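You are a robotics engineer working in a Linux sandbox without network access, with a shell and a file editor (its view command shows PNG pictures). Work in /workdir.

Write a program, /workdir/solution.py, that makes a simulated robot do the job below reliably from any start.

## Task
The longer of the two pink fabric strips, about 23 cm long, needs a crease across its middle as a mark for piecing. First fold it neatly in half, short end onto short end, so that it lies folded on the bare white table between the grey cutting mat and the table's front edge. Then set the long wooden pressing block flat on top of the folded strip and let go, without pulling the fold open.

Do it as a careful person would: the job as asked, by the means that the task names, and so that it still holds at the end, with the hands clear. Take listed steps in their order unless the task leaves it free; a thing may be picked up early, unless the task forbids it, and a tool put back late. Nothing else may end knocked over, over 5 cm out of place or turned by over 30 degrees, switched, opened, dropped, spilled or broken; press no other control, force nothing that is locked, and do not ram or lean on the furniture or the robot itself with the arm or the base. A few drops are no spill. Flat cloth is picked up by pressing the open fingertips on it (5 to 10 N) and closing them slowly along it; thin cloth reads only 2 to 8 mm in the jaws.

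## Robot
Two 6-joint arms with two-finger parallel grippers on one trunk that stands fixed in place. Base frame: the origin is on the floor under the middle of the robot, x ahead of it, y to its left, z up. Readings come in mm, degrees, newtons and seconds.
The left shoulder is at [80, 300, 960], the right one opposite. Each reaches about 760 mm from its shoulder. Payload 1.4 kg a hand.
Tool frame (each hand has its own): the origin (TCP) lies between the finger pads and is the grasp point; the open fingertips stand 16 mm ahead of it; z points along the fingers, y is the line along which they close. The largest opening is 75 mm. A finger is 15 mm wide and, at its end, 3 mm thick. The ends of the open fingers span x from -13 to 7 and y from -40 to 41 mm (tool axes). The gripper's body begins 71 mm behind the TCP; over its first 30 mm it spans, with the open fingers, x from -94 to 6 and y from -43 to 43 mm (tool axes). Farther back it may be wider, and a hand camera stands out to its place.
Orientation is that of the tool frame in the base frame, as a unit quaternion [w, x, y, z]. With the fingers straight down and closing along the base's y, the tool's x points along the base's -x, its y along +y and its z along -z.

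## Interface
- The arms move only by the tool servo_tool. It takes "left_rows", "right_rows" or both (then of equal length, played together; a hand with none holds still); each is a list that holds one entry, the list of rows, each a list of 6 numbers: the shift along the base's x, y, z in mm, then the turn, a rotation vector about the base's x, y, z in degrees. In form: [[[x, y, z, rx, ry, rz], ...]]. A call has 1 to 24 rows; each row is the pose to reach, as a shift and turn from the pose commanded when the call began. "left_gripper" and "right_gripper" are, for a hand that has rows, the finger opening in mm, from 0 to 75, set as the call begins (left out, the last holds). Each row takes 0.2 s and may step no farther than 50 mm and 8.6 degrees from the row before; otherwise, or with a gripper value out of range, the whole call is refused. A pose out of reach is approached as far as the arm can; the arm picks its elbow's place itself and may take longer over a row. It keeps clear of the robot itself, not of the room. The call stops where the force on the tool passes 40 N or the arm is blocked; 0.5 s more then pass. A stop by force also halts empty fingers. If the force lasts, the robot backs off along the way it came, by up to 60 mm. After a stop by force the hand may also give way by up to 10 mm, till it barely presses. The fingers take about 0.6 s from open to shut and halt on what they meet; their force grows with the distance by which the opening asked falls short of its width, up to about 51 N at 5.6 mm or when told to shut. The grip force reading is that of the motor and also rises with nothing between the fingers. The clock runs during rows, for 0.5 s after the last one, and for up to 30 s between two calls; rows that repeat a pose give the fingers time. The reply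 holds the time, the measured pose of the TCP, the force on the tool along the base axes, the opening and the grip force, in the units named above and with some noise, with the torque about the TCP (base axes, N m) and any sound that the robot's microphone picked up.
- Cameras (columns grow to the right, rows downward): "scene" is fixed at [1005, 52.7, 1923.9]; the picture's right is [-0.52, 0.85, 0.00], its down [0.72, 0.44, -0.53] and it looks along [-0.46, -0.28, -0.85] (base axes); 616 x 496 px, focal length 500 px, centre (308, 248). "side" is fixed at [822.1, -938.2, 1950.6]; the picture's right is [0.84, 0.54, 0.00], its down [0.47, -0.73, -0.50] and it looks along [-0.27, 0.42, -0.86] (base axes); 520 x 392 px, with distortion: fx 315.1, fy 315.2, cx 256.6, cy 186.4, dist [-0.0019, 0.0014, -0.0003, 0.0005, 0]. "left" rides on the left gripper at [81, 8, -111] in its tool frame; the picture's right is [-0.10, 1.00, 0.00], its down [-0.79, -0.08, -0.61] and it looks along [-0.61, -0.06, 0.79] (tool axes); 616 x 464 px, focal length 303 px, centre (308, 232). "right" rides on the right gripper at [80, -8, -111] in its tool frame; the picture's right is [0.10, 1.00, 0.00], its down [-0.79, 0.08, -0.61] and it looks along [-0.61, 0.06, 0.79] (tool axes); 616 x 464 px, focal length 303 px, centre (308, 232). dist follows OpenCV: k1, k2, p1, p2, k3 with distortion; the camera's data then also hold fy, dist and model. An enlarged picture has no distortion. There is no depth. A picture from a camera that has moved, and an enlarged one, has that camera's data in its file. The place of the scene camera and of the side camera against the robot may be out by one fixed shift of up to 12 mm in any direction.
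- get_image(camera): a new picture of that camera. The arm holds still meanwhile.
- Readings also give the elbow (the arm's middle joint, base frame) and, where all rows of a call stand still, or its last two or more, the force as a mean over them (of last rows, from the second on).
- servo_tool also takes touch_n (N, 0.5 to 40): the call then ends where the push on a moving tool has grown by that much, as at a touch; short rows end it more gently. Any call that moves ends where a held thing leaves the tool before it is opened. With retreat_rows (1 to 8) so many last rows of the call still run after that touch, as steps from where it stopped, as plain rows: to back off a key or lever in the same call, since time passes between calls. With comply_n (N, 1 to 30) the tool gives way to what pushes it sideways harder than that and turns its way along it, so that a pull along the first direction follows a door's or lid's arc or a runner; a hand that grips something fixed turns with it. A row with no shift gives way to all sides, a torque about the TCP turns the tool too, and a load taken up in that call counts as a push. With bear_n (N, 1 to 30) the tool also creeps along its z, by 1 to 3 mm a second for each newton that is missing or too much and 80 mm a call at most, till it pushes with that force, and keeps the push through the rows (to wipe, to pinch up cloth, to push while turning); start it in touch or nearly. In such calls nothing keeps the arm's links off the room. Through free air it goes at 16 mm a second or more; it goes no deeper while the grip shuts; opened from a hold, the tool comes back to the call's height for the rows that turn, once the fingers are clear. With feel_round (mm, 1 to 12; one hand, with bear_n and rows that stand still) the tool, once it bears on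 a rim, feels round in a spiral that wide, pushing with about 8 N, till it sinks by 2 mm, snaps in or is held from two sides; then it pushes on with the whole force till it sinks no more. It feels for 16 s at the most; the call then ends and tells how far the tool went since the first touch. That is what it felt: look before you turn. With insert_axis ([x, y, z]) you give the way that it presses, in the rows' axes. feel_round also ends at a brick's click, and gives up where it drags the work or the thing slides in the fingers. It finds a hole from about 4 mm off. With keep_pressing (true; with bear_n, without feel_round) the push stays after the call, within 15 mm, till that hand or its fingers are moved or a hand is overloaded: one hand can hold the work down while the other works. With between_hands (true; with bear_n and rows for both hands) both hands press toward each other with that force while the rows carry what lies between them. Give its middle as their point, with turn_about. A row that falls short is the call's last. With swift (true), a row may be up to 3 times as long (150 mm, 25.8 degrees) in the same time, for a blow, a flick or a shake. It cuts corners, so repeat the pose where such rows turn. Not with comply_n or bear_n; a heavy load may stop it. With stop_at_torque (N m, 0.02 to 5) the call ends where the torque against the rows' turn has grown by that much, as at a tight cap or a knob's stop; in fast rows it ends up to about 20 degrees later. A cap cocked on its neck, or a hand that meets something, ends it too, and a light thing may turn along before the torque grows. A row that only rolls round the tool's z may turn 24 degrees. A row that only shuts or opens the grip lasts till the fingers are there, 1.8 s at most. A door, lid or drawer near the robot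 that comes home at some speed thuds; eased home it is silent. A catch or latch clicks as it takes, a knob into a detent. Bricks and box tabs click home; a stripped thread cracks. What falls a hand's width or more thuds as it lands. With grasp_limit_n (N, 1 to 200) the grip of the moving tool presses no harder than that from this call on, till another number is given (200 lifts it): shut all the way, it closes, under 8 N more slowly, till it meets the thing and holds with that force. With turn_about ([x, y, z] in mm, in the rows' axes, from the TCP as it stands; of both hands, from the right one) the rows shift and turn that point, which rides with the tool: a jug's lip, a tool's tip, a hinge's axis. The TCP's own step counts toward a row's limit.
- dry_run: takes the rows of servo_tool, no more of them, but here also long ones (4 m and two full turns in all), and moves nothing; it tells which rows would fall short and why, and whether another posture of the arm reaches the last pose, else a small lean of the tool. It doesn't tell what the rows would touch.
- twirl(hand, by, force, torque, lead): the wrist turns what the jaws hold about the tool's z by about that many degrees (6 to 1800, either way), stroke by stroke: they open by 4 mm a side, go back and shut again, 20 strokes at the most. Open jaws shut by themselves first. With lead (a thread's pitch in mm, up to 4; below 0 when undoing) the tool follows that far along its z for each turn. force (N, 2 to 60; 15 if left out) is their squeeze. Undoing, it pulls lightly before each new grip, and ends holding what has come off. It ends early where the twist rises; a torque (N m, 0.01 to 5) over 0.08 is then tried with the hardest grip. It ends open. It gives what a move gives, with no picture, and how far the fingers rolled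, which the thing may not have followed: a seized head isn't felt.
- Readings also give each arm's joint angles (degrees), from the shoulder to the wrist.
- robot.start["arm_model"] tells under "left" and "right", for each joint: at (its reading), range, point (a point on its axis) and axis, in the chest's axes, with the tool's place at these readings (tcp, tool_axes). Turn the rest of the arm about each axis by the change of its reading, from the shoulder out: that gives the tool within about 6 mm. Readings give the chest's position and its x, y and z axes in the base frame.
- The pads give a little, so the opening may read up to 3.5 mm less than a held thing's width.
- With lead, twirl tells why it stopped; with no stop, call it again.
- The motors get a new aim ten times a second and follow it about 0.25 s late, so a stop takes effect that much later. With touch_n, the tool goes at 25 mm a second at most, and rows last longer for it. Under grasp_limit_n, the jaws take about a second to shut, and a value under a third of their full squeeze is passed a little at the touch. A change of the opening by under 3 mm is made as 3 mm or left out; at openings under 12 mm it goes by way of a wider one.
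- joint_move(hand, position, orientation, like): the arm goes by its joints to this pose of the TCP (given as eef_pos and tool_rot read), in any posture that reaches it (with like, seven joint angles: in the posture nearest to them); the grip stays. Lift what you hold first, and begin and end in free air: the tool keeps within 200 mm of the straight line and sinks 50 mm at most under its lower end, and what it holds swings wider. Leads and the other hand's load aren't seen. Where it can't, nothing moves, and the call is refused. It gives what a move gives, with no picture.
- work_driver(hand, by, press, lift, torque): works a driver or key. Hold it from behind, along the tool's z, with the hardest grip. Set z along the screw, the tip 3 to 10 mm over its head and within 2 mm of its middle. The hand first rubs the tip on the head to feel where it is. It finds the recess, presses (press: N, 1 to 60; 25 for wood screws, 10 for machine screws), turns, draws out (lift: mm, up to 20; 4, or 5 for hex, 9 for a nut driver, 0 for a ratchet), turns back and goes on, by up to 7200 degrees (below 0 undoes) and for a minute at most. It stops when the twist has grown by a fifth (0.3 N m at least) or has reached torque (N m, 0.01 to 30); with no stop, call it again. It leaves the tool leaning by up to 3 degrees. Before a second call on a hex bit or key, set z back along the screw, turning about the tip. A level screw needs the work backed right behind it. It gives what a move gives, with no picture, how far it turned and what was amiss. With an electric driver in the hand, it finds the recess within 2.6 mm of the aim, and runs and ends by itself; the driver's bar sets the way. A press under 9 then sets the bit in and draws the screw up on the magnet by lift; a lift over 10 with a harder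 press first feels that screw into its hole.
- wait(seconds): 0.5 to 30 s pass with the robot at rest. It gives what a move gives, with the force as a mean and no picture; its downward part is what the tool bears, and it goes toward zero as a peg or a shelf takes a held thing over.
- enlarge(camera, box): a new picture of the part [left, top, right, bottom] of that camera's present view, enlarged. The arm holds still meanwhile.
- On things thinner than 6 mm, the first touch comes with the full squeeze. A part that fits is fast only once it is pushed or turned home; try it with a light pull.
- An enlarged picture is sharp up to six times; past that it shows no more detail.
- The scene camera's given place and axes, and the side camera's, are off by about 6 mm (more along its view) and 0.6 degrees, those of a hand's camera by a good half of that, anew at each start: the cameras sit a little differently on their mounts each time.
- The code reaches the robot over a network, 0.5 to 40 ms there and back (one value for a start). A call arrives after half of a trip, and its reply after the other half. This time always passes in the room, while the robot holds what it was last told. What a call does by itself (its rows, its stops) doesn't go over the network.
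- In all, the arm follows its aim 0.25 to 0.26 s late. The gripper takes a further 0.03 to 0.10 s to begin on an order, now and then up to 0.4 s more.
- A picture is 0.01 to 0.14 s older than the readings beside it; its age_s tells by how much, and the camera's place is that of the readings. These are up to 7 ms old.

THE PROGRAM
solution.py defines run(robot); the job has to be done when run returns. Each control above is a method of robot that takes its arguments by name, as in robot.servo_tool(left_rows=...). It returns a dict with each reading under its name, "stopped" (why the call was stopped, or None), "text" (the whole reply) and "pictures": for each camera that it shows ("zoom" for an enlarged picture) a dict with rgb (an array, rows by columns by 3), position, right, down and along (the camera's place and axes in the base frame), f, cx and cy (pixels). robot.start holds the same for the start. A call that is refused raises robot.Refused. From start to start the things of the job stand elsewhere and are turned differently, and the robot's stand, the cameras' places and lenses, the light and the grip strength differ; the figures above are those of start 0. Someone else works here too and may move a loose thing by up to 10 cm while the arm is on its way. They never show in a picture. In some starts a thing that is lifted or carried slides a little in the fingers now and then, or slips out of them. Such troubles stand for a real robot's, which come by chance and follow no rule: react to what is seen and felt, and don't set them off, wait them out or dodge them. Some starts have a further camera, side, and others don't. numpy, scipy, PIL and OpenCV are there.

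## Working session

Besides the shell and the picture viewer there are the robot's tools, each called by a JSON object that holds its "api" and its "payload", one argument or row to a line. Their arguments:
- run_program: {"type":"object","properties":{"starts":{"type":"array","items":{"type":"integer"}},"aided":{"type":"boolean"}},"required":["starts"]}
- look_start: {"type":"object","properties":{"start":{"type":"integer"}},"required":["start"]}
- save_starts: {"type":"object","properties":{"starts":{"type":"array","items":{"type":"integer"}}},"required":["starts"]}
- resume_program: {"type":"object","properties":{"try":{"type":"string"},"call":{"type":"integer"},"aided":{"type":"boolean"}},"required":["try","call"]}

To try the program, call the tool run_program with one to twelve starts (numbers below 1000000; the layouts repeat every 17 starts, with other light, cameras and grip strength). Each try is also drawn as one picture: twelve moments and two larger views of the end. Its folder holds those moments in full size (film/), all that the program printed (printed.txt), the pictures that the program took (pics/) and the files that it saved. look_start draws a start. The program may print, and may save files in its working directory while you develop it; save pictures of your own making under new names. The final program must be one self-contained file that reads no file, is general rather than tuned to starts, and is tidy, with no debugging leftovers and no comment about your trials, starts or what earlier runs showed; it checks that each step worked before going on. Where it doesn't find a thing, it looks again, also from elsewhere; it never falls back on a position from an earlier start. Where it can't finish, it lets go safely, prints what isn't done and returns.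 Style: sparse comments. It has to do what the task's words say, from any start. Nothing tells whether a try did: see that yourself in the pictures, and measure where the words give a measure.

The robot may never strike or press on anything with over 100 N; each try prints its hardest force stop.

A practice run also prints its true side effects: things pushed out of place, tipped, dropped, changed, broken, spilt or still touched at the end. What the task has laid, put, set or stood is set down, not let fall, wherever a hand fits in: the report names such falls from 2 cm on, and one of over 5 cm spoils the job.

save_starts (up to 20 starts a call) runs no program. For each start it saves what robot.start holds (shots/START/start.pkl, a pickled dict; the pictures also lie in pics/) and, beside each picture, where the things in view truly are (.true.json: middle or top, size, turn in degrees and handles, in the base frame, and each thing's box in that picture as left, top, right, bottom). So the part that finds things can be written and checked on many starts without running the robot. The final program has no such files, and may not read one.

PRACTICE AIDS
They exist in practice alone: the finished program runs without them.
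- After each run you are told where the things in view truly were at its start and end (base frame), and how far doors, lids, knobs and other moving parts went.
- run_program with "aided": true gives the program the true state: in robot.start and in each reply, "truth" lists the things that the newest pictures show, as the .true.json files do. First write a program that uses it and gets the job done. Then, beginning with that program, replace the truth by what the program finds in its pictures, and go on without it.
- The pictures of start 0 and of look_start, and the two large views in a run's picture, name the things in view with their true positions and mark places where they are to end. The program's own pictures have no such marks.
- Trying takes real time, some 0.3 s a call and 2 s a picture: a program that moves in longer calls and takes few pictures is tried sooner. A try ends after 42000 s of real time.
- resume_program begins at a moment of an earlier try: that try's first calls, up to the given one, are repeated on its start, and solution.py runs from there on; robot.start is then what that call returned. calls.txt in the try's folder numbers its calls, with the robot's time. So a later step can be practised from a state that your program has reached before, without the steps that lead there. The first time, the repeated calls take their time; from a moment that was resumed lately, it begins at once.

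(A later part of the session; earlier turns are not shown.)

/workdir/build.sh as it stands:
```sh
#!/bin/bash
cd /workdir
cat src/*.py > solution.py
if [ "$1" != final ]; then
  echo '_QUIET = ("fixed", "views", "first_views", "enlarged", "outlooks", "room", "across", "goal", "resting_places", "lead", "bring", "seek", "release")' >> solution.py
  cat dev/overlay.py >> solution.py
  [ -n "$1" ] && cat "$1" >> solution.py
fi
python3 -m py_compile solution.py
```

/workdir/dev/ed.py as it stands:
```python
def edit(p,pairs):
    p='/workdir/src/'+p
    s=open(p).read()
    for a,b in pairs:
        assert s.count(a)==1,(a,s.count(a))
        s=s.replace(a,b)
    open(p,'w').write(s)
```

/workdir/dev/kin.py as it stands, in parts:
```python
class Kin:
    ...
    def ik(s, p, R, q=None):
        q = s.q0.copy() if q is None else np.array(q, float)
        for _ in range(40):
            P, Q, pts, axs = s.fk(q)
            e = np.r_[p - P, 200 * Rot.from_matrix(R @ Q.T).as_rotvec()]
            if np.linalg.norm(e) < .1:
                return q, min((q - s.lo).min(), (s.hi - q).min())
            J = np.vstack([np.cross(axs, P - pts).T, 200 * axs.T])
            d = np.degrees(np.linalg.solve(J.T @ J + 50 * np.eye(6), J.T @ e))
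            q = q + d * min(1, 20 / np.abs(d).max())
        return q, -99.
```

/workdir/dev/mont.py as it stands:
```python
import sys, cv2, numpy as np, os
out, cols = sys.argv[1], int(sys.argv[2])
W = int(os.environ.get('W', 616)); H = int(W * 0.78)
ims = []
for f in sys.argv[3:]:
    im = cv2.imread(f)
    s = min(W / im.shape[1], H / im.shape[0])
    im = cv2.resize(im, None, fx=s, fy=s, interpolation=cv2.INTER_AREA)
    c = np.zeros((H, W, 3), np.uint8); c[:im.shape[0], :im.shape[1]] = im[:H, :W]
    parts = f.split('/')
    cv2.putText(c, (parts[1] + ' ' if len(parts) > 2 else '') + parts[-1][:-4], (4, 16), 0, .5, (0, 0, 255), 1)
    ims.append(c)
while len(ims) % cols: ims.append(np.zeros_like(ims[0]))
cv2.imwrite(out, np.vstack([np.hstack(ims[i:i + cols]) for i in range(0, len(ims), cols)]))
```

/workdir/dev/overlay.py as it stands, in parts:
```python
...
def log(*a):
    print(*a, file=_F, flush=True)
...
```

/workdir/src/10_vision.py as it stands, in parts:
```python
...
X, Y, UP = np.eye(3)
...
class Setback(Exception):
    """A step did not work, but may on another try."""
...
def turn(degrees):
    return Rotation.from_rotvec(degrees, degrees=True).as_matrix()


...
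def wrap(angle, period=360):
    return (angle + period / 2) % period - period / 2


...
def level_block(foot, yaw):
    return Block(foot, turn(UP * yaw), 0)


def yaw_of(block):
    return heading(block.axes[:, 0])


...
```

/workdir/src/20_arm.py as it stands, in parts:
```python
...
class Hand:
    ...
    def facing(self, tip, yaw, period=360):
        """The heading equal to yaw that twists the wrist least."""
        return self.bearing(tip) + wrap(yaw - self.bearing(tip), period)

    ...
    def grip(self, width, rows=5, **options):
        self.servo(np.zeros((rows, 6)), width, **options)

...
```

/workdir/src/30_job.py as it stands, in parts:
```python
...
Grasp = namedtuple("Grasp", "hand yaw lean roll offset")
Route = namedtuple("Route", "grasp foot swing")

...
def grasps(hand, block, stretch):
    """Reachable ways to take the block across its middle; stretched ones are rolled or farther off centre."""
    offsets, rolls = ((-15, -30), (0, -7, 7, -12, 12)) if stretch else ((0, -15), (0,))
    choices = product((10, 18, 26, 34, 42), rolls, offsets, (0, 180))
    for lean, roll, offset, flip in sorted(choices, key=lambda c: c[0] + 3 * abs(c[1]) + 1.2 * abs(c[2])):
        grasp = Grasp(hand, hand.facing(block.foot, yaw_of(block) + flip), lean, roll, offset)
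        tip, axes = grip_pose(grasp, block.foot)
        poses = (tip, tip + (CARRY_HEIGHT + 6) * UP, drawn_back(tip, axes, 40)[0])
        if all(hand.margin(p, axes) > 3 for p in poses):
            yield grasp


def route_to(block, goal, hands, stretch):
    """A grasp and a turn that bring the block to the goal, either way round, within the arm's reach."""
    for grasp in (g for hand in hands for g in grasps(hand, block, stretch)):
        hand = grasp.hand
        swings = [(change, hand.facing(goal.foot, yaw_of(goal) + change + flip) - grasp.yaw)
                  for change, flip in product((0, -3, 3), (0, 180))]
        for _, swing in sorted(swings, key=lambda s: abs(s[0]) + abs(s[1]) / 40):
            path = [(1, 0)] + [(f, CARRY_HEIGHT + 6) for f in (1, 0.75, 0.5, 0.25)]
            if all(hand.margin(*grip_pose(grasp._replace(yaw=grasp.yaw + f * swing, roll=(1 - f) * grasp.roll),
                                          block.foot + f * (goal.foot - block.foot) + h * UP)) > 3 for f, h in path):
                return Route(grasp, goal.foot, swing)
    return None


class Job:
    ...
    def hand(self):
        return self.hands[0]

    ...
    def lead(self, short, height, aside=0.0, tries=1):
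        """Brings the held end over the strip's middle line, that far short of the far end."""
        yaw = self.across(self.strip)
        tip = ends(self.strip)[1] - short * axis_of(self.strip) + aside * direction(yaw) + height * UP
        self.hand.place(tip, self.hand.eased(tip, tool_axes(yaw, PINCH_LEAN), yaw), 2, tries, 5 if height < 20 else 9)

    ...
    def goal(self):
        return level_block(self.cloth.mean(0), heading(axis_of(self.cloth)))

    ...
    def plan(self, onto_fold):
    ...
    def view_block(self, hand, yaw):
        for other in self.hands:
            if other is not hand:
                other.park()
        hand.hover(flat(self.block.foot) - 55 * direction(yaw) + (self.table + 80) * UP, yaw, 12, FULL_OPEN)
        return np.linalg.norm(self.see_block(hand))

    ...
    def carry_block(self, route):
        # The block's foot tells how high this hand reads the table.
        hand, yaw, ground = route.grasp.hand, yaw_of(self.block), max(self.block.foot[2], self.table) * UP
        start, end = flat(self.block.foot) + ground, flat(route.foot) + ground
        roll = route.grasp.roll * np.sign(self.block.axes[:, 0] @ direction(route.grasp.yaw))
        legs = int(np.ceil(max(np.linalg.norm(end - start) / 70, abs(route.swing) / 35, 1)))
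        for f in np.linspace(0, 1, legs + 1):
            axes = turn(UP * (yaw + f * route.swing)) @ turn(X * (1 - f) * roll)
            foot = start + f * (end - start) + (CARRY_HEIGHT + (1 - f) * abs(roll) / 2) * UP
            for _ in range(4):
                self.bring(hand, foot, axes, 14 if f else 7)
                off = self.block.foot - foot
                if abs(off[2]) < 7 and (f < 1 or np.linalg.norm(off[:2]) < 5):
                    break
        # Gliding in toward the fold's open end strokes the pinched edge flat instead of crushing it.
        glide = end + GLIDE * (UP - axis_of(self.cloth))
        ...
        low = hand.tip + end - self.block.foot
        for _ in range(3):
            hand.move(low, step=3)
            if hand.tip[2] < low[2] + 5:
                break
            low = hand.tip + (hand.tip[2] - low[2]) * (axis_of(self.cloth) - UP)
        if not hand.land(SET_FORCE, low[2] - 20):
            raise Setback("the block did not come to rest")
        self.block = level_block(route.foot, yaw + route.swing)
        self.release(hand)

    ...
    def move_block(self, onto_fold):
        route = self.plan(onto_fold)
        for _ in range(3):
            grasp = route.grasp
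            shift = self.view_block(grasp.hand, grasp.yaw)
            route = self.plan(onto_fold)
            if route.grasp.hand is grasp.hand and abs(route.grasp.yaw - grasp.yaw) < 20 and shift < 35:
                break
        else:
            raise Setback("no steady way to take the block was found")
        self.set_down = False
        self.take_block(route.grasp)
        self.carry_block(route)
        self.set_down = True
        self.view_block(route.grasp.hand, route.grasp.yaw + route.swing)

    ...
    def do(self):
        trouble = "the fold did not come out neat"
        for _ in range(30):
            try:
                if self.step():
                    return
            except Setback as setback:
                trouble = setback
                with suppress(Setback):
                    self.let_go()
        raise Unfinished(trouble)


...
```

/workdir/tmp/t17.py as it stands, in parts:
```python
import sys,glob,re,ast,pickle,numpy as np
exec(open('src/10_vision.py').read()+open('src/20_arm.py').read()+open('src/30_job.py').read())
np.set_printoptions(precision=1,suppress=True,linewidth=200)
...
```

```bash
cd /workdir && for s in 282 265; do echo == $s; grep "^!\|judge_fold\|> take_block\|> carry_block\|> pinch\|> reopen\|> move_block\|> let_go" runs/024_start$s/log.txt | cut -c1-110; done
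```

```text
== 282
> pinch -> 2.90 ends=([489.2, -428.4, 878.9], [447.3, -202.3, 878.9]) skew=[ 1.5 -2.9 -1.1] tip=[ 490.7 -418.4
> judge_fold -> True mid=[ 443.9 -265.9  878.9] yaw=105.7 L=0.9 W=-1.1
> take_block -> None 
! carry_block: Setback('the right arm was stopped in row 5 (right hand): the held thing left the tool; the com
> let_go -> None 
> judge_fold -> True mid=[ 442.1 -269.9  878.9] yaw=106.2 L=0.6 W=-2.7
> take_block -> None 
! carry_block: Setback('the right arm was stopped in row 4 (right hand): the held thing left the tool; the com
> let_go -> None 
> take_block -> None 
> carry_block -> None 
> move_block -> None 
> judge_fold -> True mid=[ 441.4 -272.6  878.9] yaw=108.9 L=0.4 W=-3.0
> take_block -> None 
! carry_block: Setback('the right arm was stopped in row 5 (right hand): the held thing left the tool; the com
> let_go -> None 
> take_block -> None 
> carry_block -> None 
> move_block -> None 
> judge_fold -> True mid=[ 439.8 -276.7  878.9] yaw=111.1 L=1.6 W=-2.4
> take_block -> None 
> carry_block -> None 
> move_block -> None 
== 265
> pinch -> 1.85 ends=([489.1, -427.7, 878.7], [449.4, -201.2, 878.7]) skew=[ 0.9 -2.3 -1.9] tip=[ 490.  -416.7
> judge_fold -> True mid=[ 453.9 -263.9  878.8] yaw=98.7 L=-0.5 W=-0.5
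> take_block -> None 
! carry_block: Setback('the right arm was stopped in row 5 (right hand): the held thing left the tool; the com
> let_go -> None 
> judge_fold -> True mid=[ 452.7 -266.9  878.8] yaw=99.0 L=-0.4 W=-1.7
> take_block -> None 
! carry_block: Setback('the right arm was stopped in row 5 (right hand): the held thing left the tool; the com
> let_go -> None 
> take_block -> None 
! carry_block: Setback('the right arm was stopped in row 2 (right hand): the held thing left the tool; the com
> let_go -> None 
> take_block -> None 
! carry_block: Setback('the block slid in the fingers')
> let_go -> None 
> take_block -> None 
> carry_block -> None 
> move_block -> None 
> judge_fold -> True mid=[ 449.9 -272.5  878.8] yaw=100.8 L=0.5 W=-1.5
> take_block -> None 
> carry_block -> None 
> move_block -> None 
```

```bash
cd /workdir && PYTHONPATH=dev python3 - <<'E'
from ed import edit
edit('30_job.py',[
('Route = namedtuple("Route", "grasp foot swing")','Route = namedtuple("Route", "grasp foot yaw")'),
('''    choices = product((10, 18, 26, 34, 42), rolls, offsets, (0, 180))
    for lean, roll, offset, flip in sorted(choices, key=lambda c: c[0] + 3 * abs(c[1]) + 1.2 * abs(c[2])):
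        grasp = Grasp(hand, hand.facing(block.foot, yaw_of(block) + flip), lean, roll, offset)
''','''    easy = hand.facing(block.foot, yaw_of(block), 180)
    choices = product((10, 18, 26, 34, 42), rolls, offsets, (easy, hand.facing(block.foot, easy + 180)))
    for lean, roll, offset, yaw in sorted(choices, key=lambda c: c[0] + 3 * abs(c[1]) + 1.2 * abs(c[2])):
        grasp = Grasp(hand, yaw, lean, roll, offset)
'''),
('return Route(grasp, goal.foot, swing)','return Route(grasp, goal.foot, grasp.yaw + swing)'),
('''        legs = int(np.ceil(max(np.linalg.norm(end - start) / 70, abs(route.swing) / 35, 1)))
''','''        swing = route.yaw - route.grasp.yaw - wrap(yaw - route.grasp.yaw, 180)
        legs = int(np.ceil(max(np.linalg.norm(end - start) / 70, abs(swing) / 35, 1)))
'''),
('turn(UP * (yaw + f * route.swing))','turn(UP * (yaw + f * swing))'),
('level_block(route.foot, yaw + route.swing)','level_block(route.foot, yaw + swing)'),
('''            grasp = route.grasp
            shift = self.view_block(grasp.hand, grasp.yaw)
            route = self.plan(onto_fold)
            if route.grasp.hand is grasp.hand and abs(route.grasp.yaw - grasp.yaw) < 20 and shift < 35:
                break
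        else:
            raise Setback("no steady way to take the block was found")
''','''            shift = self.view_block(route.grasp.hand, route.grasp.yaw)
            fresh = self.plan(onto_fold)
            alike = fresh.grasp.hand is route.grasp.hand and abs(fresh.grasp.yaw - route.grasp.yaw) < 20
            # Between two near-equal plans, the one begun is kept.
            if alike or shift >= 15:
                route = fresh
            if shift < (35 if alike else 15):
                break
        else:
            raise Setback("the block did not stay where it was seen")
'''),
('self.view_block(route.grasp.hand, route.grasp.yaw + route.swing)','self.view_block(route.grasp.hand, route.yaw)'),
('for _ in range(30):\n            try:','for _ in range(40):\n            try:'),
])
E
grep -n "swing" src/30_job.py; ./build.sh
```

```text
49:        swings = [(change, hand.facing(goal.foot, yaw_of(goal) + change + flip) - grasp.yaw)
51:        for _, swing in sorted(swings, key=lambda s: abs(s[0]) + abs(s[1]) / 40):
53:            if all(hand.margin(*grip_pose(grasp._replace(yaw=grasp.yaw + f * swing, roll=(1 - f) * grasp.roll),
55:                return Route(grasp, goal.foot, grasp.yaw + swing)
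172:            swing = wrap(heading(axis_of(self.cloth)) - heading(axis_of(self.strip)), 180)
173:            swing = turn(UP * (swing if abs(swing) > 8 else 0))
174:            self.strip = (self.strip - self.strip.mean(0)) @ swing.T + self.cloth.mean(0)
197:        rise, twist, swing, rumple = (0.3, 0.3, 8, 6) if self.handled else (rise, twist, 0.01, 0.01)
198:        x = robust_fit(gaps, [shift, shift, rise, tilt, tilt, twist, swing, rumple], (10, 2, 0.5))
386:        for far, out, swing in product((230, 280, 190, 330), (0, -30, 30), (0, -20, 20)):
387:            place = level_block(middle + far * sideways + out * self.front.inward, heading(sideways) + swing)
466:        swing = route.yaw - route.grasp.yaw - wrap(yaw - route.grasp.yaw, 180)
467:        legs = int(np.ceil(max(np.linalg.norm(end - start) / 70, abs(swing) / 35, 1)))
469:            axes = turn(UP * (yaw + f * swing)) @ turn(X * (1 - f) * roll)
490:        self.block = level_block(route.foot, yaw + swing)
```

{"api": "run_program", "payload": {
  "starts": [269,282,288,289,290,291,292,293,294,295,296,299],
  "aided": true
}}

```text
start 269: the program ran to its end; ended at 192 s after 153 calls; force stops 0; side effects: none; picture: runs/025_start269/film.png
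truly, at the start (base frame, mm): long pink fabric strip middle [470.0, -318.0, 880.0], its own corners [[458.0, -436.0, 880.0], [520.0, -425.0, 880.0], [482.0, -204.0, 880.0], [420.0, -207.0, 880.0]], 100% lying open; cutting table front strip top [425.0, -500.0, 880.0], turned -90.0 degrees; wooden pressing clapper middle [417.0, -139.0, 900.0], turned -112.0 degrees
truly, at the end (base frame, mm): long pink fabric strip middle [467.0, -312.0, 880.0], its own corners [[419.0, -277.0, 882.0], [476.0, -252.0, 881.0], [479.0, -253.0, 880.0], [418.0, -265.0, 880.0]], 53% lying open; cutting table front strip top [425.0, -500.0, 880.0], turned -90.0 degrees; wooden pressing clapper middle [476.0, -319.0, 901.0], turned -70.0 degrees
! carry_block: Setback('the right arm was stopped in row 5 (right hand): the held thing left the tool; the commanded pose is now t
! carry_block: Setback('the block slid in the fingers')
! carry_block: Setback('the right arm was stopped in row 3 (right hand): the held thing left the tool; the commanded pose is now t

start 282: the program ran to its end; ended at 75 s after 71 calls; force stops 0; side effects: none; picture: runs/025_start282/film.png
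truly, at the start (base frame, mm): long pink fabric strip middle [470.0, -318.0, 880.0], its own corners [[458.0, -436.0, 880.0], [520.0, -425.0, 880.0], [482.0, -204.0, 880.0], [420.0, -207.0, 880.0]], 100% lying open; cutting table front strip top [425.0, -500.0, 880.0], turned -90.0 degrees; wooden pressing clapper middle [473.0, -34.0, 900.0], turned 83.0 degrees
truly, at the end (base frame, mm): long pink fabric strip middle [436.0, -264.0, 880.0], its own corners [[388.0, -223.0, 881.0], [447.0, -203.0, 881.0], [452.0, -207.0, 880.0], [390.0, -216.0, 880.0]], 53% lying open; cutting table front strip top [425.0, -500.0, 880.0], turned -90.0 degrees; wooden pressing clapper middle [439.0, -274.0, 901.0], turned 108.0 degrees

start 288: the program ran to its end; ended at 64 s after 61 calls; force stops 0; side effects: none; picture: runs/025_start288/film.png
truly, at the start (base frame, mm): long pink fabric strip middle [470.0, -318.0, 880.0], its own corners [[458.0, -436.0, 880.0], [520.0, -425.0, 880.0], [482.0, -204.0, 880.0], [420.0, -207.0, 880.0]], 100% lying open; cutting table front strip top [425.0, -500.0, 880.0], turned -90.0 degrees; wooden pressing clapper middle [438.0, -96.0, 900.0], turned 175.0 degrees
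truly, at the end (base frame, mm): long pink fabric strip middle [449.0, -269.0, 880.0], its own corners [[407.0, -225.0, 881.0], [469.0, -213.0, 881.0], [468.0, -210.0, 880.0], [406.0, -215.0, 880.0]], 56% lying open; cutting table front strip top [425.0, -500.0, 880.0], turned -90.0 degrees; wooden pressing clapper middle [445.0, -269.0, 901.0], turned 101.0 degrees

start 289: the program ran to its end; ended at 72 s after 69 calls; force stops 0; side effects: none; picture: runs/025_start289/film.png
truly, at the start (base frame, mm): long pink fabric strip middle [470.0, -318.0, 880.0], its own corners [[458.0, -436.0, 880.0], [520.0, -425.0, 880.0], [482.0, -204.0, 880.0], [420.0, -207.0, 880.0]], 100% lying open; cutting table front strip top [425.0, -500.0, 880.0], turned -90.0 degrees; wooden pressing clapper middle [446.0, 33.0, 900.0], turned 71.0 degrees
truly, at the end (base frame, mm): long pink fabric strip middle [439.0, -267.0, 880.0], its own corners [[393.0, -227.0, 881.0], [453.0, -209.0, 881.0], [454.0, -209.0, 880.0], [392.0, -218.0, 880.0]], 54% lying open; cutting table front strip top [425.0, -500.0, 880.0], turned -90.0 degrees; wooden pressing clapper middle [440.0, -274.0, 901.0], turned 106.0 degrees

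start 290: the program ran to its end; ended at 69 s after 60 calls; force stops 0; side effects: none; picture: runs/025_start290/film.png
truly, at the start (base frame, mm): long pink fabric strip middle [470.0, -318.0, 880.0], its own corners [[458.0, -436.0, 880.0], [520.0, -425.0, 880.0], [482.0, -204.0, 880.0], [420.0, -207.0, 880.0]], 100% lying open; cutting table front strip top [425.0, -500.0, 880.0], turned -90.0 degrees; wooden pressing clapper middle [414.0, -69.0, 900.0], turned 110.0 degrees
truly, at the end (base frame, mm): long pink fabric strip middle [459.0, -265.0, 881.0], its own corners [[419.0, -219.0, 881.0], [481.0, -208.0, 881.0], [481.0, -209.0, 880.0], [418.0, -211.0, 880.0]], 55% lying open; cutting table front strip top [425.0, -500.0, 880.0], turned -90.0 degrees; wooden pressing clapper middle [454.0, -277.0, 901.0], turned 98.0 degrees

start 291: the program ran to its end; ended at 79 s after 78 calls; force stops 0; side effects: none; picture: runs/025_start291/film.png
truly, at the start (base frame, mm): long pink fabric strip middle [470.0, -318.0, 880.0], its own corners [[458.0, -436.0, 880.0], [520.0, -425.0, 880.0], [482.0, -204.0, 880.0], [420.0, -207.0, 880.0]], 100% lying open; cutting table front strip top [425.0, -500.0, 880.0], turned -90.0 degrees; wooden pressing clapper middle [396.0, -117.0, 900.0], turned -15.0 degrees
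truly, at the end (base frame, mm): long pink fabric strip middle [433.0, -260.0, 880.0], its own corners [[384.0, -220.0, 881.0], [442.0, -198.0, 881.0], [445.0, -204.0, 880.0], [384.0, -218.0, 880.0]], 53% lying open; cutting table front strip top [425.0, -500.0, 880.0], turned -90.0 degrees; wooden pressing clapper middle [437.0, -261.0, 901.0], turned -69.0 degrees
! take_block: Setback('the block was moved')

start 292: the program ran to its end; ended at 79 s after 72 calls; force stops 0; side effects: none; picture: runs/025_start292/film.png
truly, at the start (base frame, mm): long pink fabric strip middle [470.0, -318.0, 880.0], its own corners [[458.0, -436.0, 880.0], [520.0, -425.0, 880.0], [482.0, -204.0, 880.0], [420.0, -207.0, 880.0]], 100% lying open; cutting table front strip top [425.0, -500.0, 880.0], turned -90.0 degrees; wooden pressing clapper middle [422.0, -86.0, 900.0], turned -86.0 degrees
truly, at the end (base frame, mm): long pink fabric strip middle [446.0, -292.0, 880.0], its own corners [[398.0, -248.0, 881.0], [457.0, -227.0, 881.0], [460.0, -238.0, 880.0], [399.0, -250.0, 880.0]], 56% lying open; cutting table front strip top [425.0, -500.0, 880.0], turned -90.0 degrees; wooden pressing clapper middle [447.0, -295.0, 901.0], turned 108.0 degrees

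start 293: the program ran to its end; ended at 76 s after 78 calls; force stops 0; side effects: none; picture: runs/025_start293/film.png
truly, at the start (base frame, mm): long pink fabric strip middle [470.0, -318.0, 880.0], its own corners [[458.0, -436.0, 880.0], [520.0, -425.0, 880.0], [482.0, -204.0, 880.0], [420.0, -207.0, 880.0]], 100% lying open; cutting table front strip top [425.0, -500.0, 880.0], turned -90.0 degrees; wooden pressing clapper middle [492.0, -92.0, 900.0], turned -103.0 degrees
truly, at the end (base frame, mm): long pink fabric strip middle [445.0, -284.0, 880.0], its own corners [[403.0, -237.0, 881.0], [464.0, -222.0, 881.0], [464.0, -230.0, 880.0], [402.0, -236.0, 880.0]], 54% lying open; cutting table front strip top [425.0, -500.0, 880.0], turned -90.0 degrees; wooden pressing clapper middle [452.0, -295.0, 901.0], turned -78.0 degrees

start 294: the program ran to its end; ended at 72 s after 71 calls; force stops 0; side effects: none; picture: runs/025_start294/film.png
truly, at the start (base frame, mm): long pink fabric strip middle [470.0, -318.0, 880.0], its own corners [[458.0, -436.0, 880.0], [520.0, -425.0, 880.0], [482.0, -204.0, 880.0], [420.0, -207.0, 880.0]], 100% lying open; cutting table front strip top [425.0, -500.0, 880.0], turned -90.0 degrees; wooden pressing clapper middle [500.0, -15.0, 900.0], turned 92.0 degrees
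truly, at the end (base frame, mm): long pink fabric strip middle [427.0, -272.0, 880.0], its own corners [[376.0, -233.0, 880.0], [434.0, -208.0, 881.0], [438.0, -216.0, 880.0], [378.0, -231.0, 880.0]], 54% lying open; cutting table front strip top [425.0, -500.0, 880.0], turned -90.0 degrees; wooden pressing clapper middle [425.0, -277.0, 901.0], turned -68.0 degrees

start 295: the program ran to its end; ended at 82 s after 77 calls; force stops 0; side effects: none; picture: runs/025_start295/film.png
truly, at the start (base frame, mm): long pink fabric strip middle [470.0, -318.0, 880.0], its own corners [[458.0, -436.0, 880.0], [520.0, -425.0, 880.0], [482.0, -204.0, 880.0], [420.0, -207.0, 880.0]], 100% lying open; cutting table front strip top [425.0, -500.0, 880.0], turned -90.0 degrees; wooden pressing clapper middle [435.0, -34.0, 900.0], turned -99.0 degrees
truly, at the end (base frame, mm): long pink fabric strip middle [457.0, -265.0, 880.0], its own corners [[419.0, -213.0, 881.0], [481.0, -206.0, 881.0], [482.0, -214.0, 880.0], [420.0, -213.0, 880.0]], 54% lying open; cutting table front strip top [425.0, -500.0, 880.0], turned -90.0 degrees; wooden pressing clapper middle [461.0, -271.0, 901.0], turned -84.0 degrees

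start 296: the program ran to its end; ended at 66 s after 60 calls; force stops 0; side effects: none; picture: runs/025_start296/film.png
truly, at the start (base frame, mm): long pink fabric strip middle [470.0, -318.0, 880.0], its own corners [[458.0, -436.0, 880.0], [520.0, -425.0, 880.0], [482.0, -204.0, 880.0], [420.0, -207.0, 880.0]], 100% lying open; cutting table front strip top [425.0, -500.0, 880.0], turned -90.0 degrees; wooden pressing clapper middle [467.0, -68.0, 900.0], turned -92.0 degrees
truly, at the end (base frame, mm): long pink fabric strip middle [440.0, -272.0, 880.0], its own corners [[392.0, -235.0, 882.0], [450.0, -214.0, 881.0], [451.0, -211.0, 880.0], [390.0, -224.0, 880.0]], 55% lying open; cutting table front strip top [425.0, -500.0, 880.0], turned -90.0 degrees; wooden pressing clapper middle [439.0, -281.0, 901.0], turned -71.0 degrees

start 299: the program ran to its end; ended at 73 s after 67 calls; force stops 0; side effects: none; picture: runs/025_start299/film.png
truly, at the start (base frame, mm): long pink fabric strip middle [470.0, -318.0, 880.0], its own corners [[458.0, -436.0, 880.0], [520.0, -425.0, 880.0], [482.0, -204.0, 880.0], [420.0, -207.0, 880.0]], 100% lying open; cutting table front strip top [425.0, -500.0, 880.0], turned -90.0 degrees; wooden pressing clapper middle [473.0, -34.0, 900.0], turned 83.0 degrees
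truly, at the end (base frame, mm): long pink fabric strip middle [458.0, -265.0, 880.0], its own corners [[421.0, -218.0, 881.0], [484.0, -211.0, 881.0], [481.0, -207.0, 880.0], [419.0, -208.0, 880.0]], 55% lying open; cutting table front strip top [425.0, -500.0, 880.0], turned -90.0 degrees; wooden pressing clapper middle [458.0, -274.0, 901.0], turned 97.0 degrees
```

```bash
cd /workdir && python3 dev/summ.py 025 | cut -c1-150; cat > dev/p_faults.py <<'E'
_S = int(_os.getcwd().split("start")[-1].split("_")[0].split("/")[0])
_MODE = _S % 6
_state = {"done": False}
_lead = Job.lead
def _lead2(self, short, height, aside=0.0, tries=1):
    if not _state["done"] and _MODE == 3 and height < 50:
        aside += 22
    if not _state["done"] and _MODE == 4 and height < 50:
        aside -= 22
    _lead(self, short, height, aside, tries)
    if not _state["done"] and (_MODE, height) in ((0, 50), (1, 88), (2, 42)):
        _state["done"] = True
        self.hand.grip(14); self.hand.grip(0)
        log("FAULT dropped")
Job.lead = _lead2
_lay = Job.lay_down
def _lay2(self, short, aside):
    r = _lay(self, short, aside)
    if not _state["done"] and _MODE == 5:
        self.lead(-5, 11, aside, 2)
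    if _MODE >= 3:
        _state["done"] = True
    return r
Job.lay_down = _lay2
E
./build.sh dev/p_faults.py
```

```text
025_start269 L14 corners 12,3 w 62/62 01-23 along -5 side +3 top 882 | blk z901 tilt 0 along -6 side +7 | J:T L=-0.4 W=-0.1 T L=0.1 W=-0.3 T L=-0.2 W=
025_start282 L10 corners 7,6 w 62/63 01-23 along -0 side +4 top 881 | blk z901 tilt 0 along -7 side -0 | J:T L=-0.9 W=-1.3 pinch1 take1
025_start288 L16 corners 10,3 w 63/62 01-23 along -7 side +0 top 883 | blk z901 tilt 0 along +4 side -3 | J:T L=0.4 W=-0.1 pinch1 take1
025_start289 L0  corners 9,1 w 63/63 01-23 along -4 side +1 top 881 | blk z901 tilt 0 along -3 side +0 | J:T L=0.4 W=1.2 pinch1 take1
025_start290 L1  corners 8,1 w 63/63 01-23 along -4 side -0 top 888 | blk z901 tilt 0 along -8 side -5 | J:T L=0.7 W=-0.1 pinch1 take1
025_start291 L2  corners 2,7 w 62/63 01-23 along +2 side +1 top 881 | blk z901 tilt 0 along +2 side +3 | J:T L=-3.0 W=-2.1 pinch1 take1
025_start292 L3  corners 2,11 w 63/62 01-23 along +7 side -0 top 881 | blk z901 tilt 0 along +0 side +1 | J:T L=-2.2 W=-1.3 pinch1 take1
025_start293 L4  corners 1,8 w 63/62 01-23 along +3 side -1 top 882 | blk z901 tilt 0 along -9 side +5 | J:T L=-2.2 W=1.0 pinch1 take1
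025_start294 L5  corners 3,9 w 63/62 01-23 along +4 side +2 top 881 | blk z901 tilt 0 along -0 side -3 | J:T L=-0.8 W=-0.8 pinch1 take1
025_start295 L6  corners 1,8 w 62/62 01-23 along +4 side +1 top 882 | blk z901 tilt 0 along -3 side +4 | J:T L=-1.0 W=1.4 pinch1 take1
025_start296 L7  corners 11,3 w 62/62 01-23 along -7 side +2 top 882 | blk z901 tilt 0 along -5 side -2 | J:T L=0.3 W=-0.2 pinch1 take1
025_start299 L10 corners 10,5 w 63/62 01-23 along -7 side -2 top 881 | blk z901 tilt 0 along -6 side -1 | J:T L=1.5 W=0.4 pinch1 take1
```

{"api": "run_program", "payload": {
  "starts": [300,301,302,303,304,305],
  "aided": true
}}

```text
start 300: the program ran to its end; ended at 98 s after 88 calls; force stops 0; side effects: none; picture: runs/026_start300/film.png
truly, at the start (base frame, mm): long pink fabric strip middle [470.0, -318.0, 880.0], its own corners [[458.0, -436.0, 880.0], [520.0, -425.0, 880.0], [482.0, -204.0, 880.0], [420.0, -207.0, 880.0]], 100% lying open; cutting table front strip top [425.0, -500.0, 880.0], turned -90.0 degrees; wooden pressing clapper middle [372.0, -133.0, 900.0], turned 99.0 degrees
truly, at the end (base frame, mm): long pink fabric strip middle [457.0, -315.0, 880.0], its own corners [[406.0, -274.0, 881.0], [463.0, -251.0, 881.0], [470.0, -260.0, 880.0], [409.0, -274.0, 880.0]], 55% lying open; cutting table front strip top [425.0, -500.0, 880.0], turned -90.0 degrees; wooden pressing clapper middle [466.0, -324.0, 901.0], turned 111.0 degrees
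! check_held: Setback("the strip's end was not held")

start 301: the program ran to its end; ended at 898 s after 988 calls; force stops 0; side effects: none; picture: runs/026_start301/film.png
truly, at the start (base frame, mm): long pink fabric strip middle [470.0, -268.0, 880.0], its own corners [[458.0, -386.0, 880.0], [520.0, -375.0, 880.0], [482.0, -154.0, 880.0], [420.0, -157.0, 880.0]], 100% lying open; cutting table front strip top [425.0, -450.0, 880.0], turned -90.0 degrees; wooden pressing clapper middle [400.0, -48.0, 900.0], turned -165.0 degrees
truly, at the end (base frame, mm): long pink fabric strip middle [611.0, -467.0, 886.0], its own corners [[566.0, -498.0, 884.0], [618.0, -531.0, 885.0], [649.0, -430.0, 883.0], [597.0, -398.0, 883.0]], 57% lying open; cutting table front strip top [425.0, -450.0, 880.0], turned -90.0 degrees; wooden pressing clapper middle [400.0, -48.0, 900.0], turned -165.0 degrees
! check_held: Setback("the strip's end was not held")
! reopen: Setback('the upper layer of the fold could not be made out')
! check_held: Setback("the strip's other end was lost from view")
! check_held: Setback("the strip's other end was lost from view")
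! check_held: Setback("the strip's other end was lost from view")
! check_held: Setback("the strip's other end was lost from view")
! check_held: Setback("the strip's other end was lost from view")
! check_held: Setback("the strip's other end was lost from view")
! check_held: Setback("the strip's other end was lost from view")
! check_held: Setback("the strip's other end was lost from view")
! check_held: Setback("the strip's other end was lost from view")
! check_held: Setback("the strip's other end was lost from view")
! check_held: Setback("the strip's end was not held")
! check_held: Setback("the strip's other end was lost from view")
! check_held: Setback("the strip's end was not held")
! check_held: Setback("the strip's other end was lost from view")
! check_held: Setback("the strip's other end was lost from view")
! check_held: Setback("the strip's other end was lost from view")
! check_held: Setback("the strip's other end was lost from view")
! check_held: Setback("the strip's other end was lost from view")
! check_held: Setback("the strip's other end was lost from view")
! do: Unfinished(Setback("the strip's other end was lost from view"))
Not done: folding the strip and setting the block on it (the strip's other end was lost from view).

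start 302: the program ran to its end; ended at 107 s after 93 calls; force stops 0; side effects: none; picture: runs/026_start302/film.png
truly, at the start (base frame, mm): long pink fabric strip middle [470.0, -318.0, 880.0], its own corners [[458.0, -436.0, 880.0], [520.0, -425.0, 880.0], [482.0, -204.0, 880.0], [420.0, -207.0, 880.0]], 100% lying open; cutting table front strip top [425.0, -500.0, 880.0], turned -90.0 degrees; wooden pressing clapper middle [388.0, -99.0, 900.0], turned 107.0 degrees
truly, at the end (base frame, mm): long pink fabric strip middle [467.0, -303.0, 880.0], its own corners [[420.0, -256.0, 881.0], [480.0, -236.0, 883.0], [474.0, -249.0, 880.0], [414.0, -267.0, 880.0]], 60% lying open; cutting table front strip top [425.0, -500.0, 880.0], turned -90.0 degrees; wooden pressing clapper middle [465.0, -314.0, 901.0], turned -67.0 degrees

start 303: the program ran to its end; ended at 98 s after 100 calls; force stops 0; side effects: none; picture: runs/026_start303/film.png
truly, at the start (base frame, mm): long pink fabric strip middle [470.0, -318.0, 880.0], its own corners [[458.0, -436.0, 880.0], [520.0, -425.0, 880.0], [482.0, -204.0, 880.0], [420.0, -207.0, 880.0]], 100% lying open; cutting table front strip top [425.0, -500.0, 880.0], turned -90.0 degrees; wooden pressing clapper middle [417.0, -139.0, 900.0], turned -112.0 degrees
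truly, at the end (base frame, mm): long pink fabric strip middle [478.0, -334.0, 880.0], its own corners [[426.0, -302.0, 881.0], [481.0, -270.0, 881.0], [477.0, -276.0, 880.0], [420.0, -299.0, 880.0]], 55% lying open; cutting table front strip top [425.0, -500.0, 880.0], turned -90.0 degrees; wooden pressing clapper middle [482.0, -340.0, 901.0], turned 120.0 degrees

start 304: the program ran to its end; ended at 98 s after 91 calls; force stops 0; side effects: none; picture: runs/026_start304/film.png
truly, at the start (base frame, mm): long pink fabric strip middle [470.0, -318.0, 880.0], its own corners [[458.0, -436.0, 880.0], [520.0, -425.0, 880.0], [482.0, -204.0, 880.0], [420.0, -207.0, 880.0]], 100% lying open; cutting table front strip top [425.0, -500.0, 880.0], turned -90.0 degrees; wooden pressing clapper middle [450.0, -65.0, 900.0], turned -23.0 degrees
truly, at the end (base frame, mm): long pink fabric strip middle [442.0, -280.0, 880.0], its own corners [[401.0, -234.0, 881.0], [463.0, -222.0, 881.0], [462.0, -224.0, 880.0], [400.0, -227.0, 880.0]], 54% lying open; cutting table front strip top [425.0, -500.0, 880.0], turned -90.0 degrees; wooden pressing clapper middle [446.0, -282.0, 901.0], turned -80.0 degrees

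start 305: the program ran to its end; ended at 99 s after 91 calls; force stops 0; side effects: none; picture: runs/026_start305/film.png
truly, at the start (base frame, mm): long pink fabric strip middle [470.0, -318.0, 880.0], its own corners [[458.0, -436.0, 880.0], [520.0, -425.0, 880.0], [482.0, -204.0, 880.0], [420.0, -207.0, 880.0]], 100% lying open; cutting table front strip top [425.0, -500.0, 880.0], turned -90.0 degrees; wooden pressing clapper middle [438.0, -96.0, 900.0], turned 175.0 degrees
truly, at the end (base frame, mm): long pink fabric strip middle [442.0, -270.0, 880.0], its own corners [[396.0, -223.0, 881.0], [457.0, -204.0, 882.0], [454.0, -216.0, 880.0], [393.0, -229.0, 880.0]], 58% lying open; cutting table front strip top [425.0, -500.0, 880.0], turned -90.0 degrees; wooden pressing clapper middle [438.0, -274.0, 901.0], turned 109.0 degrees
```

```bash
cd /workdir; python3 dev/summ.py 026 | cut -c1-210; n=$(grep -n "FAULT" runs/026_start301/log.txt | head -1 | cut -d: -f1); tail -n +$((n-4)) runs/026_start301/log.txt | grep -v "> let_go\|> step\|> tend" | head -75 | cut -c1-165 | sed 's/g=None b=None//'; ls runs/026_start301/pics/*right.png | xargs -n1 basename | head -22 | tr '\n' ' '
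```

```text
026_start300 L11 corners 3,11 w 61/63 01-23 along +6 side +3 top 885 | blk z901 tilt 0 along -8 side +6 | J:T L=-1.8 W=1.0 pinch2 take1 REACH1
026_start301 L12 corners 105,106 w 62/61 01-23 along -56 side -89 top 905 | blk z900 tilt 0 along -35 side -456 | J:F L=37.7 W=-1.2 F L=-9.9 W=35.1 F L=-4.5 W=42.2 F L=-8.6 W=34.9 F L=-6.3 W=29.8 F L=-16.7 W=21
026_start302 L13 corners 13,14 w 63/63 01-23 along +9 side -10 top 883 | blk z901 tilt 0 along -7 side -8 | J:F L=8.5 W=1.0 T L=-3.7 W=6.1 pinch1 take1
026_start303 L14 corners 7,7 w 64/61 01-23 along -1 side -5 top 881 | blk z901 tilt 0 along -4 side +0 | J:F L=-2.8 W=21.7 T L=-3.0 W=4.1 pinch1 take1
026_start304 L15 corners 7,2 w 63/62 01-23 along -3 side -1 top 882 | blk z901 tilt 0 along +1 side +5 | J:F L=0.7 W=19.1 T L=-2.1 W=3.9 pinch1 take1
026_start305 L16 corners 7,12 w 64/62 01-23 along +8 side -6 top 882 | blk z901 tilt 0 along +0 side -6 | J:F L=7.9 W=-0.8 T L=-4.6 W=3.8 pinch1 take1
    TRUE long pink ([[454, -292, 958], [497, -276, 955], [465, -163, 880], [403, -167, 880]], 966)
  #20 t=22.5 r n=5 d=[0. 0. 0. 0. 0. 0.] g=14.0 b=None tcp=[470.6, -268.2, 976.9] F=[1.88, -0.3, -0.78] w=14.4/0.0  
    TRUE long pink ([[435, -247, 890], [495, -249, 890], [465, -163, 880], [403, -168, 880]], 894)
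  #21 t=24.2 r n=5 d=[0. 0. 0. 0. 0. 0.] g=0.0 b=None tcp=[470.2, -268.2, 978.8] F=[-1.21, -0.53, -1.94] w=0.0/36.8  
FAULT dropped
  #22 get_image right
! check_held: Setback("the strip's end was not held")
  #23 t=26.0 r n=5 d=[0. 0. 0. 0. 0. 0.] g=20.0 b=None tcp=[470.4, -268.3, 980.1] F=[-2.62, -0.81, -2.41] w=20.1/0.0  
  #24 t=26.7 r n=1 d=[ 0.  0. -0.  0.  0.  0.]  tcp=[470.5, -268.3, 980.1] F=[-2.27, -0.57, -1.86] w=20.1/0.0  
  #25 t=28.1 r n=2 d=[-23.3  -3.1  29.3   0.3  -3.   -0. ] g=75.0 b=None tcp=[449.7, -270.6, 1009.9] F=[2.6, 0.5, 1.4] w=74.7/0.1  
  #26 get_image right
> study_cloth -> (pic, mask) 
> judge_fold -> False mid=[ 452.2 -237.2  880.9] yaw=101.1 L=37.7 W=-1.2
  #27 t=29.4 r n=3 d=[  7.   21.  -75.3  -0.1   2.5  -3.2] g=30.0 b=None tcp=[455.2, -251.4, 943.4] F=[4.3, -0.2, 2.2] w=30.3/0.0  
  #28 t=30.3 r n=2 d=[  1.5   1.8 -29.8  -0.2   0.7   0.1]  tcp=[456.0, -249.2, 912.4] F=[-4.7, -0.1, 1.1] w=30.3/0.0  
  #29 t=31.4 r n=3 d=[  0.7  -0.4 -11.8   0.2  -0.3  -0.2]  tcp=[457.5, -248.6, 901.1] F=[0.7, -1.2, 2.5] w=30.3/0.1  
  #30 t=32.1 r n=1 d=[-0.8 -1.  -0.5  0.1  0.1 -0. ]  tcp=[456.6, -249.4, 899.6] F=[-1.2, 0.0, 2.1] w=30.3/0.1  
  #31 t=34.0 r n=5 d=[0. 0. 0. 0. 0. 0.] g=0.0 b=None tcp=[457.8, -249.1, 898.3] F=[3.21, 0.64, 2.85] w=1.8/54.2  
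    TRUE long pink ([[438, -252, 901], [496, -242, 888], [469, -177, 880], [407, -181, 880]], 901)
  #32 t=36.7 r n=10 d=[  9.6 -20.   86.2  -0.    0.3   3.3]  tcp=[463.9, -268.6, 982.6] F=[-11.0, 0.6, -4.7] w=1.8/54.5  
    TRUE long pink ([[445, -271, 986], [503, -265, 974], [479, -259, 895], [420, -278, 894]], 986)
  #33 get_image right
> fit_far_end -> True ends=([557.4, -470.2, 880.9], [475.0, -255.5, 880.9]) skew=[-0.1 -0.5  3.4] tip=[ 466.9 -268.3  966.9]
> check_held -> None 
  #34 t=42.1 r n=24 d=[  82.8 -190.8  -54.5    2.3   -9.1   11. ]  tcp=[547.8, -459.5, 930.5] F=[-10.7, 4.7, -3.1] w=1.8/54.0  
    TRUE long pink ([[531, -463, 929], [588, -448, 928], [551, -390, 882], [491, -408, 880]], 929)
  #35 t=42.9 r n=1 d=[ 3.5 -8.  -2.3  0.1 -0.4  0.5]  tcp=[550.9, -467.5, 928.0] F=[-7.4, 4.0, -2.4] w=1.8/53.9  
    TRUE long pink ([[534, -471, 927], [592, -456, 926], [554, -397, 882], [494, -414, 880]], 927)
> reopen -> -0.08 
> make_room -> None 
  #36 t=44.3 r n=4 d=[-7.9 18.8 17.8  0.4  0.3  0. ]  tcp=[542.2, -452.2, 935.6] F=[-8.7, 2.9, -3.6] w=1.8/53.7  
    TRUE long pink ([[524, -459, 934], [581, -441, 933], [546, -390, 880], [487, -408, 880]], 934)
  #37 t=47.2 r n=12 d=[-29.9  88.   48.7  -2.3   4.6  -0.1]  tcp=[515.2, -363.1, 983.4] F=[4.9, -1.2, 1.1] w=1.8/54.3  
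    TRUE long pink ([[497, -370, 984], [554, -351, 977], [529, -336, 898], [471, -357, 892]], 984)
  #38 get_image right
> fit_far_end -> True ends=([637.0, -536.5, 880.9], [527.1, -334.4, 880.9]) skew=[-0.1 -0.5  3.4] tip=[ 519.1 -361.7  968. ]
> check_held -> None 
  #39 t=49.4 r n=8 d=[ 37.1 -28.  -45.3   0.6  -2.5   7.6]  tcp=[550.1, -388.2, 950.0] F=[-7.3, 2.3, -1.3] w=1.8/53.8  
    TRUE long pink ([[534, -394, 950], [588, -369, 946], [551, -337, 880], [495, -365, 880]], 950)
  #40 get_image right
> fit_far_end -> True ends=([655.1, -541.6, 880.9], [525.3, -351.7, 880.9]) skew=[-0.1 -0.5  3.4] tip=[ 554.7 -386.3  934.8]
> overhang -> 112.51 
  #41 t=54.4 r n=22 d=[ 48.8 -89.1 -45.7  10.9 -17.8   6.1]  tcp=[599.6, -476.3, 907.1] F=[-5.7, 3.8, 0.1] w=1.8/54.2  
    TRUE long pink ([[587, -483, 898], [637, -463, 917], [600, -397, 894], [543, -419, 881]], 917)
  #42 t=55.1 r n=1 d=[-0.7 -1.  -2.8 -0.2  0.1 -0.3]  tcp=[600.4, -477.5, 906.1] F=[3.6, -0.4, 4.3] w=1.8/53.9  
    TRUE long pink ([[588, -484, 898], [637, -465, 917], [601, -398, 893], [544, -419, 880]], 917)
  #43 get_image right
> fit_far_end -> True ends=([701.8, -590.0, 880.9], [571.2, -400.7, 880.9]) skew=[-0.1 -0.5  3.4] tip=[ 609.  -472.2  893.7]
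> overhang -> 60.15 
> lay_down -> 60.15 
  #44 t=56.1 r n=10 d=[ 33.3 -19.7  78.4 -14.2  23.4   0. ]  tcp=[601.4, -481.3, 908.1] F=[-2.6, 1.0, -1.6] w=1.8/53.6 REACH 
    TRUE long pink ([[586, -491, 899], [635, -467, 919], [609, -406, 893], [549, -419, 880]], 919)
    TRUE short pin ([[840, -760, 883], [827, -919, 883], [890, -924, 883], [904, -764, 883]], 883)
  #45 get_image right
> fit_far_end -> True ends=([679.0, -611.0, 880.9], [580.0, -403.4, 880.9]) skew=[-0.1 -0.5  3.4] tip=[ 609.5 -476.3  895.2]
> check_held -> None 
  #46 t=57.5 r n=4 d=[ 1.6  6.3 27.2  0.6 -2.2 -8.9]  tcp=[600.5, -475.1, 922.2] F=[6.2, -3.8, 0.7] w=1.8/53.8  
    TRUE long pink ([[584, -482, 913], [638, -465, 930], [604, -401, 886], [546, -421, 880]], 930)
  #47 get_image right
> fit_far_end -> True ends=([697.3, -598.5, 880.9], [576.8, -402.6, 880.9]) skew=[-0.1 -0.5  3.4] tip=[ 609.4 -471.1  909.5]
> overhang -> 61.62 
  #48 t=58.7 r n=14 d=[ 38.9 -35.7 -14.7 -11.7  22.9   5.7]  tcp=[605.5, -479.5, 933.8] F=[-5.5, 2.0, -1.8] w=1.8/53.5 REACH 
    TRUE long pink ([[588, -486, 926], [642, -468, 942], [630, -417, 885], [568, -422, 883]], 942)
  #49 t=59.4 r n=13 d=[ 33.9 -31.3 -26.3 -10.1  22.1   5.5]  tcp=[605.3, -479.4, 933.1] F=[1.3, -0.1, 0.7] w=1.8/54.3 REACH 
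    TRUE long pink ([[588, -486, 925], [642, -468, 941], [630, -417, 885], [568, -422, 883]], 941)
  #50 get_image right
> fit_far_end -> False ends=([697.3, -598.5, 880.9], [576.8, -402.6, 880.9]) skew=[-0.1 -0.5  3.4] tip=[ 614.  -475.8  920.1]
> fit_far_end -> False ends=([697.3, -598.5, 880.9], [576.8, -402.6, 880.9]) skew=[-0.1 -0.5  3.4] tip=[ 614.  -475.8  920.1]
> overhang -> 48.16 
> lay_down -> 48.16 
  #51 t=61.2 r n=5 d=[0. 0. 0. 0. 0. 0.] g=22.0 b=None tcp=[604.7, -479.2, 933.4] F=[-3.61, 1.47, 0.02] w=21.6/0.0  
    TRUE long pink ([[598, -525, 884], [660, -519, 885], [631, -419, 883], [568, -424, 883]], 905)
  #52 t=61.9 r n=8 d=[-0. -0. 60.  0.  0.  0.]  tcp=[604.2, -479.3, 937.9] F=[-3.1, 1.6, 0.2] w=21.6/0.1 REACH 
> carry_over -> None 
  #53 t=63.3 r n=3 d=[-17.3  19.8  29.5 -15.8   3.7   2.8] g=75.0 b=None tcp=[586.1, -458.8, 955.9] F=[12.9, -4.5, 3.5] w=74.4/0.2  
000_right.png 004_right.png 006_right.png 009_right.png 012_right.png 018_right.png 026_right.png 030_right.png 039_right.png 046_right.png 048_right.png 052_right.png 054_right.png 056_right.png 060_right.png 064_right.png 069_right.png 081_right.png 085_right.png 097_right.png 1005_right.png 1010_right.png xargs: basename: terminated by signal 13
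```

```bash
cd /workdir && W=460 python3 dev/mont.py tmp/m.png 3 runs/026_start301/pics/{026,030,039,046,048,052}_right.png; grep -n "FAULT" -B3 -A22 runs/026_start302/log.txt | cut -c1-165 | sed 's/g=None b=None//'
```

```text
56-  #24 t=26.3 r n=5 d=[0. 0. 0. 0. 0. 0.] g=14.0 b=None tcp=[462.2, -303.7, 939.6] F=[5.42, -0.85, 1.42] w=13.5/0.0  
57-    TRUE long pink ([[424, -274, 889], [484, -264, 890], [483, -243, 880], [421, -248, 880]], 893)
58-  #25 t=28.0 r n=5 d=[0. 0. 0. 0. 0. 0.] g=0.0 b=None tcp=[462.3, -303.4, 939.3] F=[4.99, -0.58, 1.33] w=0.0/39.1  
59:FAULT dropped
60-  #26 get_image right
61-> fit_far_end -> True ends=([490.5, -471.9, 877.4], [450.1, -245.4, 877.4]) skew=[-0.  -5.1  2.3] tip=[ 464.3 -302.9  923.4]
62-> overhang -> -16.30 
63-  #27 t=30.6 r n=10 d=[ -6.9  27.6 -35.   -0.1   0.5  -1.2]  tcp=[455.6, -276.4, 908.1] F=[7.0, 0.2, 2.0] w=0.0/39.4  
64-    TRUE long pink ([[424, -275, 889], [484, -264, 890], [483, -243, 880], [421, -248, 880]], 893)
65-  #28 t=31.4 r n=1 d=[-0.2  0.6 -3.8 -0.1  0.1 -0.7]  tcp=[456.4, -275.9, 906.1] F=[1.5, -1.1, 1.1] w=0.0/39.2  
66-  #29 get_image right
67-> fit_far_end -> True ends=([490.4, -472.8, 877.4], [449.7, -246.5, 877.4]) skew=[-0.  -5.1  2.3] tip=[ 458.4 -275.5  890.2]
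68-> overhang -> -21.15 
69-  #30 t=33.0 r n=5 d=[-5.2 20.6 -1.8 -0.1  0.4  0.3]  tcp=[450.5, -255.9, 900.5] F=[-2.8, -0.7, -0.6] w=0.0/38.9  
70-  #31 t=33.7 r n=1 d=[ 0.7  0.6  3.8  0.  -0.3  0.2]  tcp=[449.0, -254.7, 901.2] F=[-2.1, -0.6, -1.9] w=0.0/39.4  
71-  #32 get_image right
72-> fit_far_end -> False ends=([490.4, -472.8, 877.4], [449.7, -246.5, 877.4]) skew=[-0.  -5.1  2.3] tip=[ 450.7 -254.4  885.3]
73-> fit_far_end -> False ends=([490.4, -472.8, 877.4], [449.7, -246.5, 877.4]) skew=[-0.  -5.1  2.3] tip=[ 450.7 -254.4  885.3]
74-> overhang -> -27.99 
75-> lay_down -> -27.99 
76-  #33 t=35.5 r n=5 d=[0. 0. 0. 0. 0. 0.] g=22.0 b=None tcp=[449.1, -254.9, 901.3] F=[-0.86, -0.74, -1.31] w=22.1/0.1  
77-  #34 t=37.6 r n=8 d=[ 0.  0. 60.  0.  0.  0.]  tcp=[450.6, -254.0, 959.0] F=[-0.8, -1.2, -2.0] w=22.1/0.1  
78-> carry_over -> None 
79-> tend_strip -> None 
80-> step -> False 
81-  #35 t=38.6 r n=2 d=[ -7.4 -52.2   6.7   1.1  -2.8  -0. ] g=75.0 b=None tcp=[444.7, -305.4, 968.9] F=[9.6, -0.2, 3.0] w=74.9/0.1  
```

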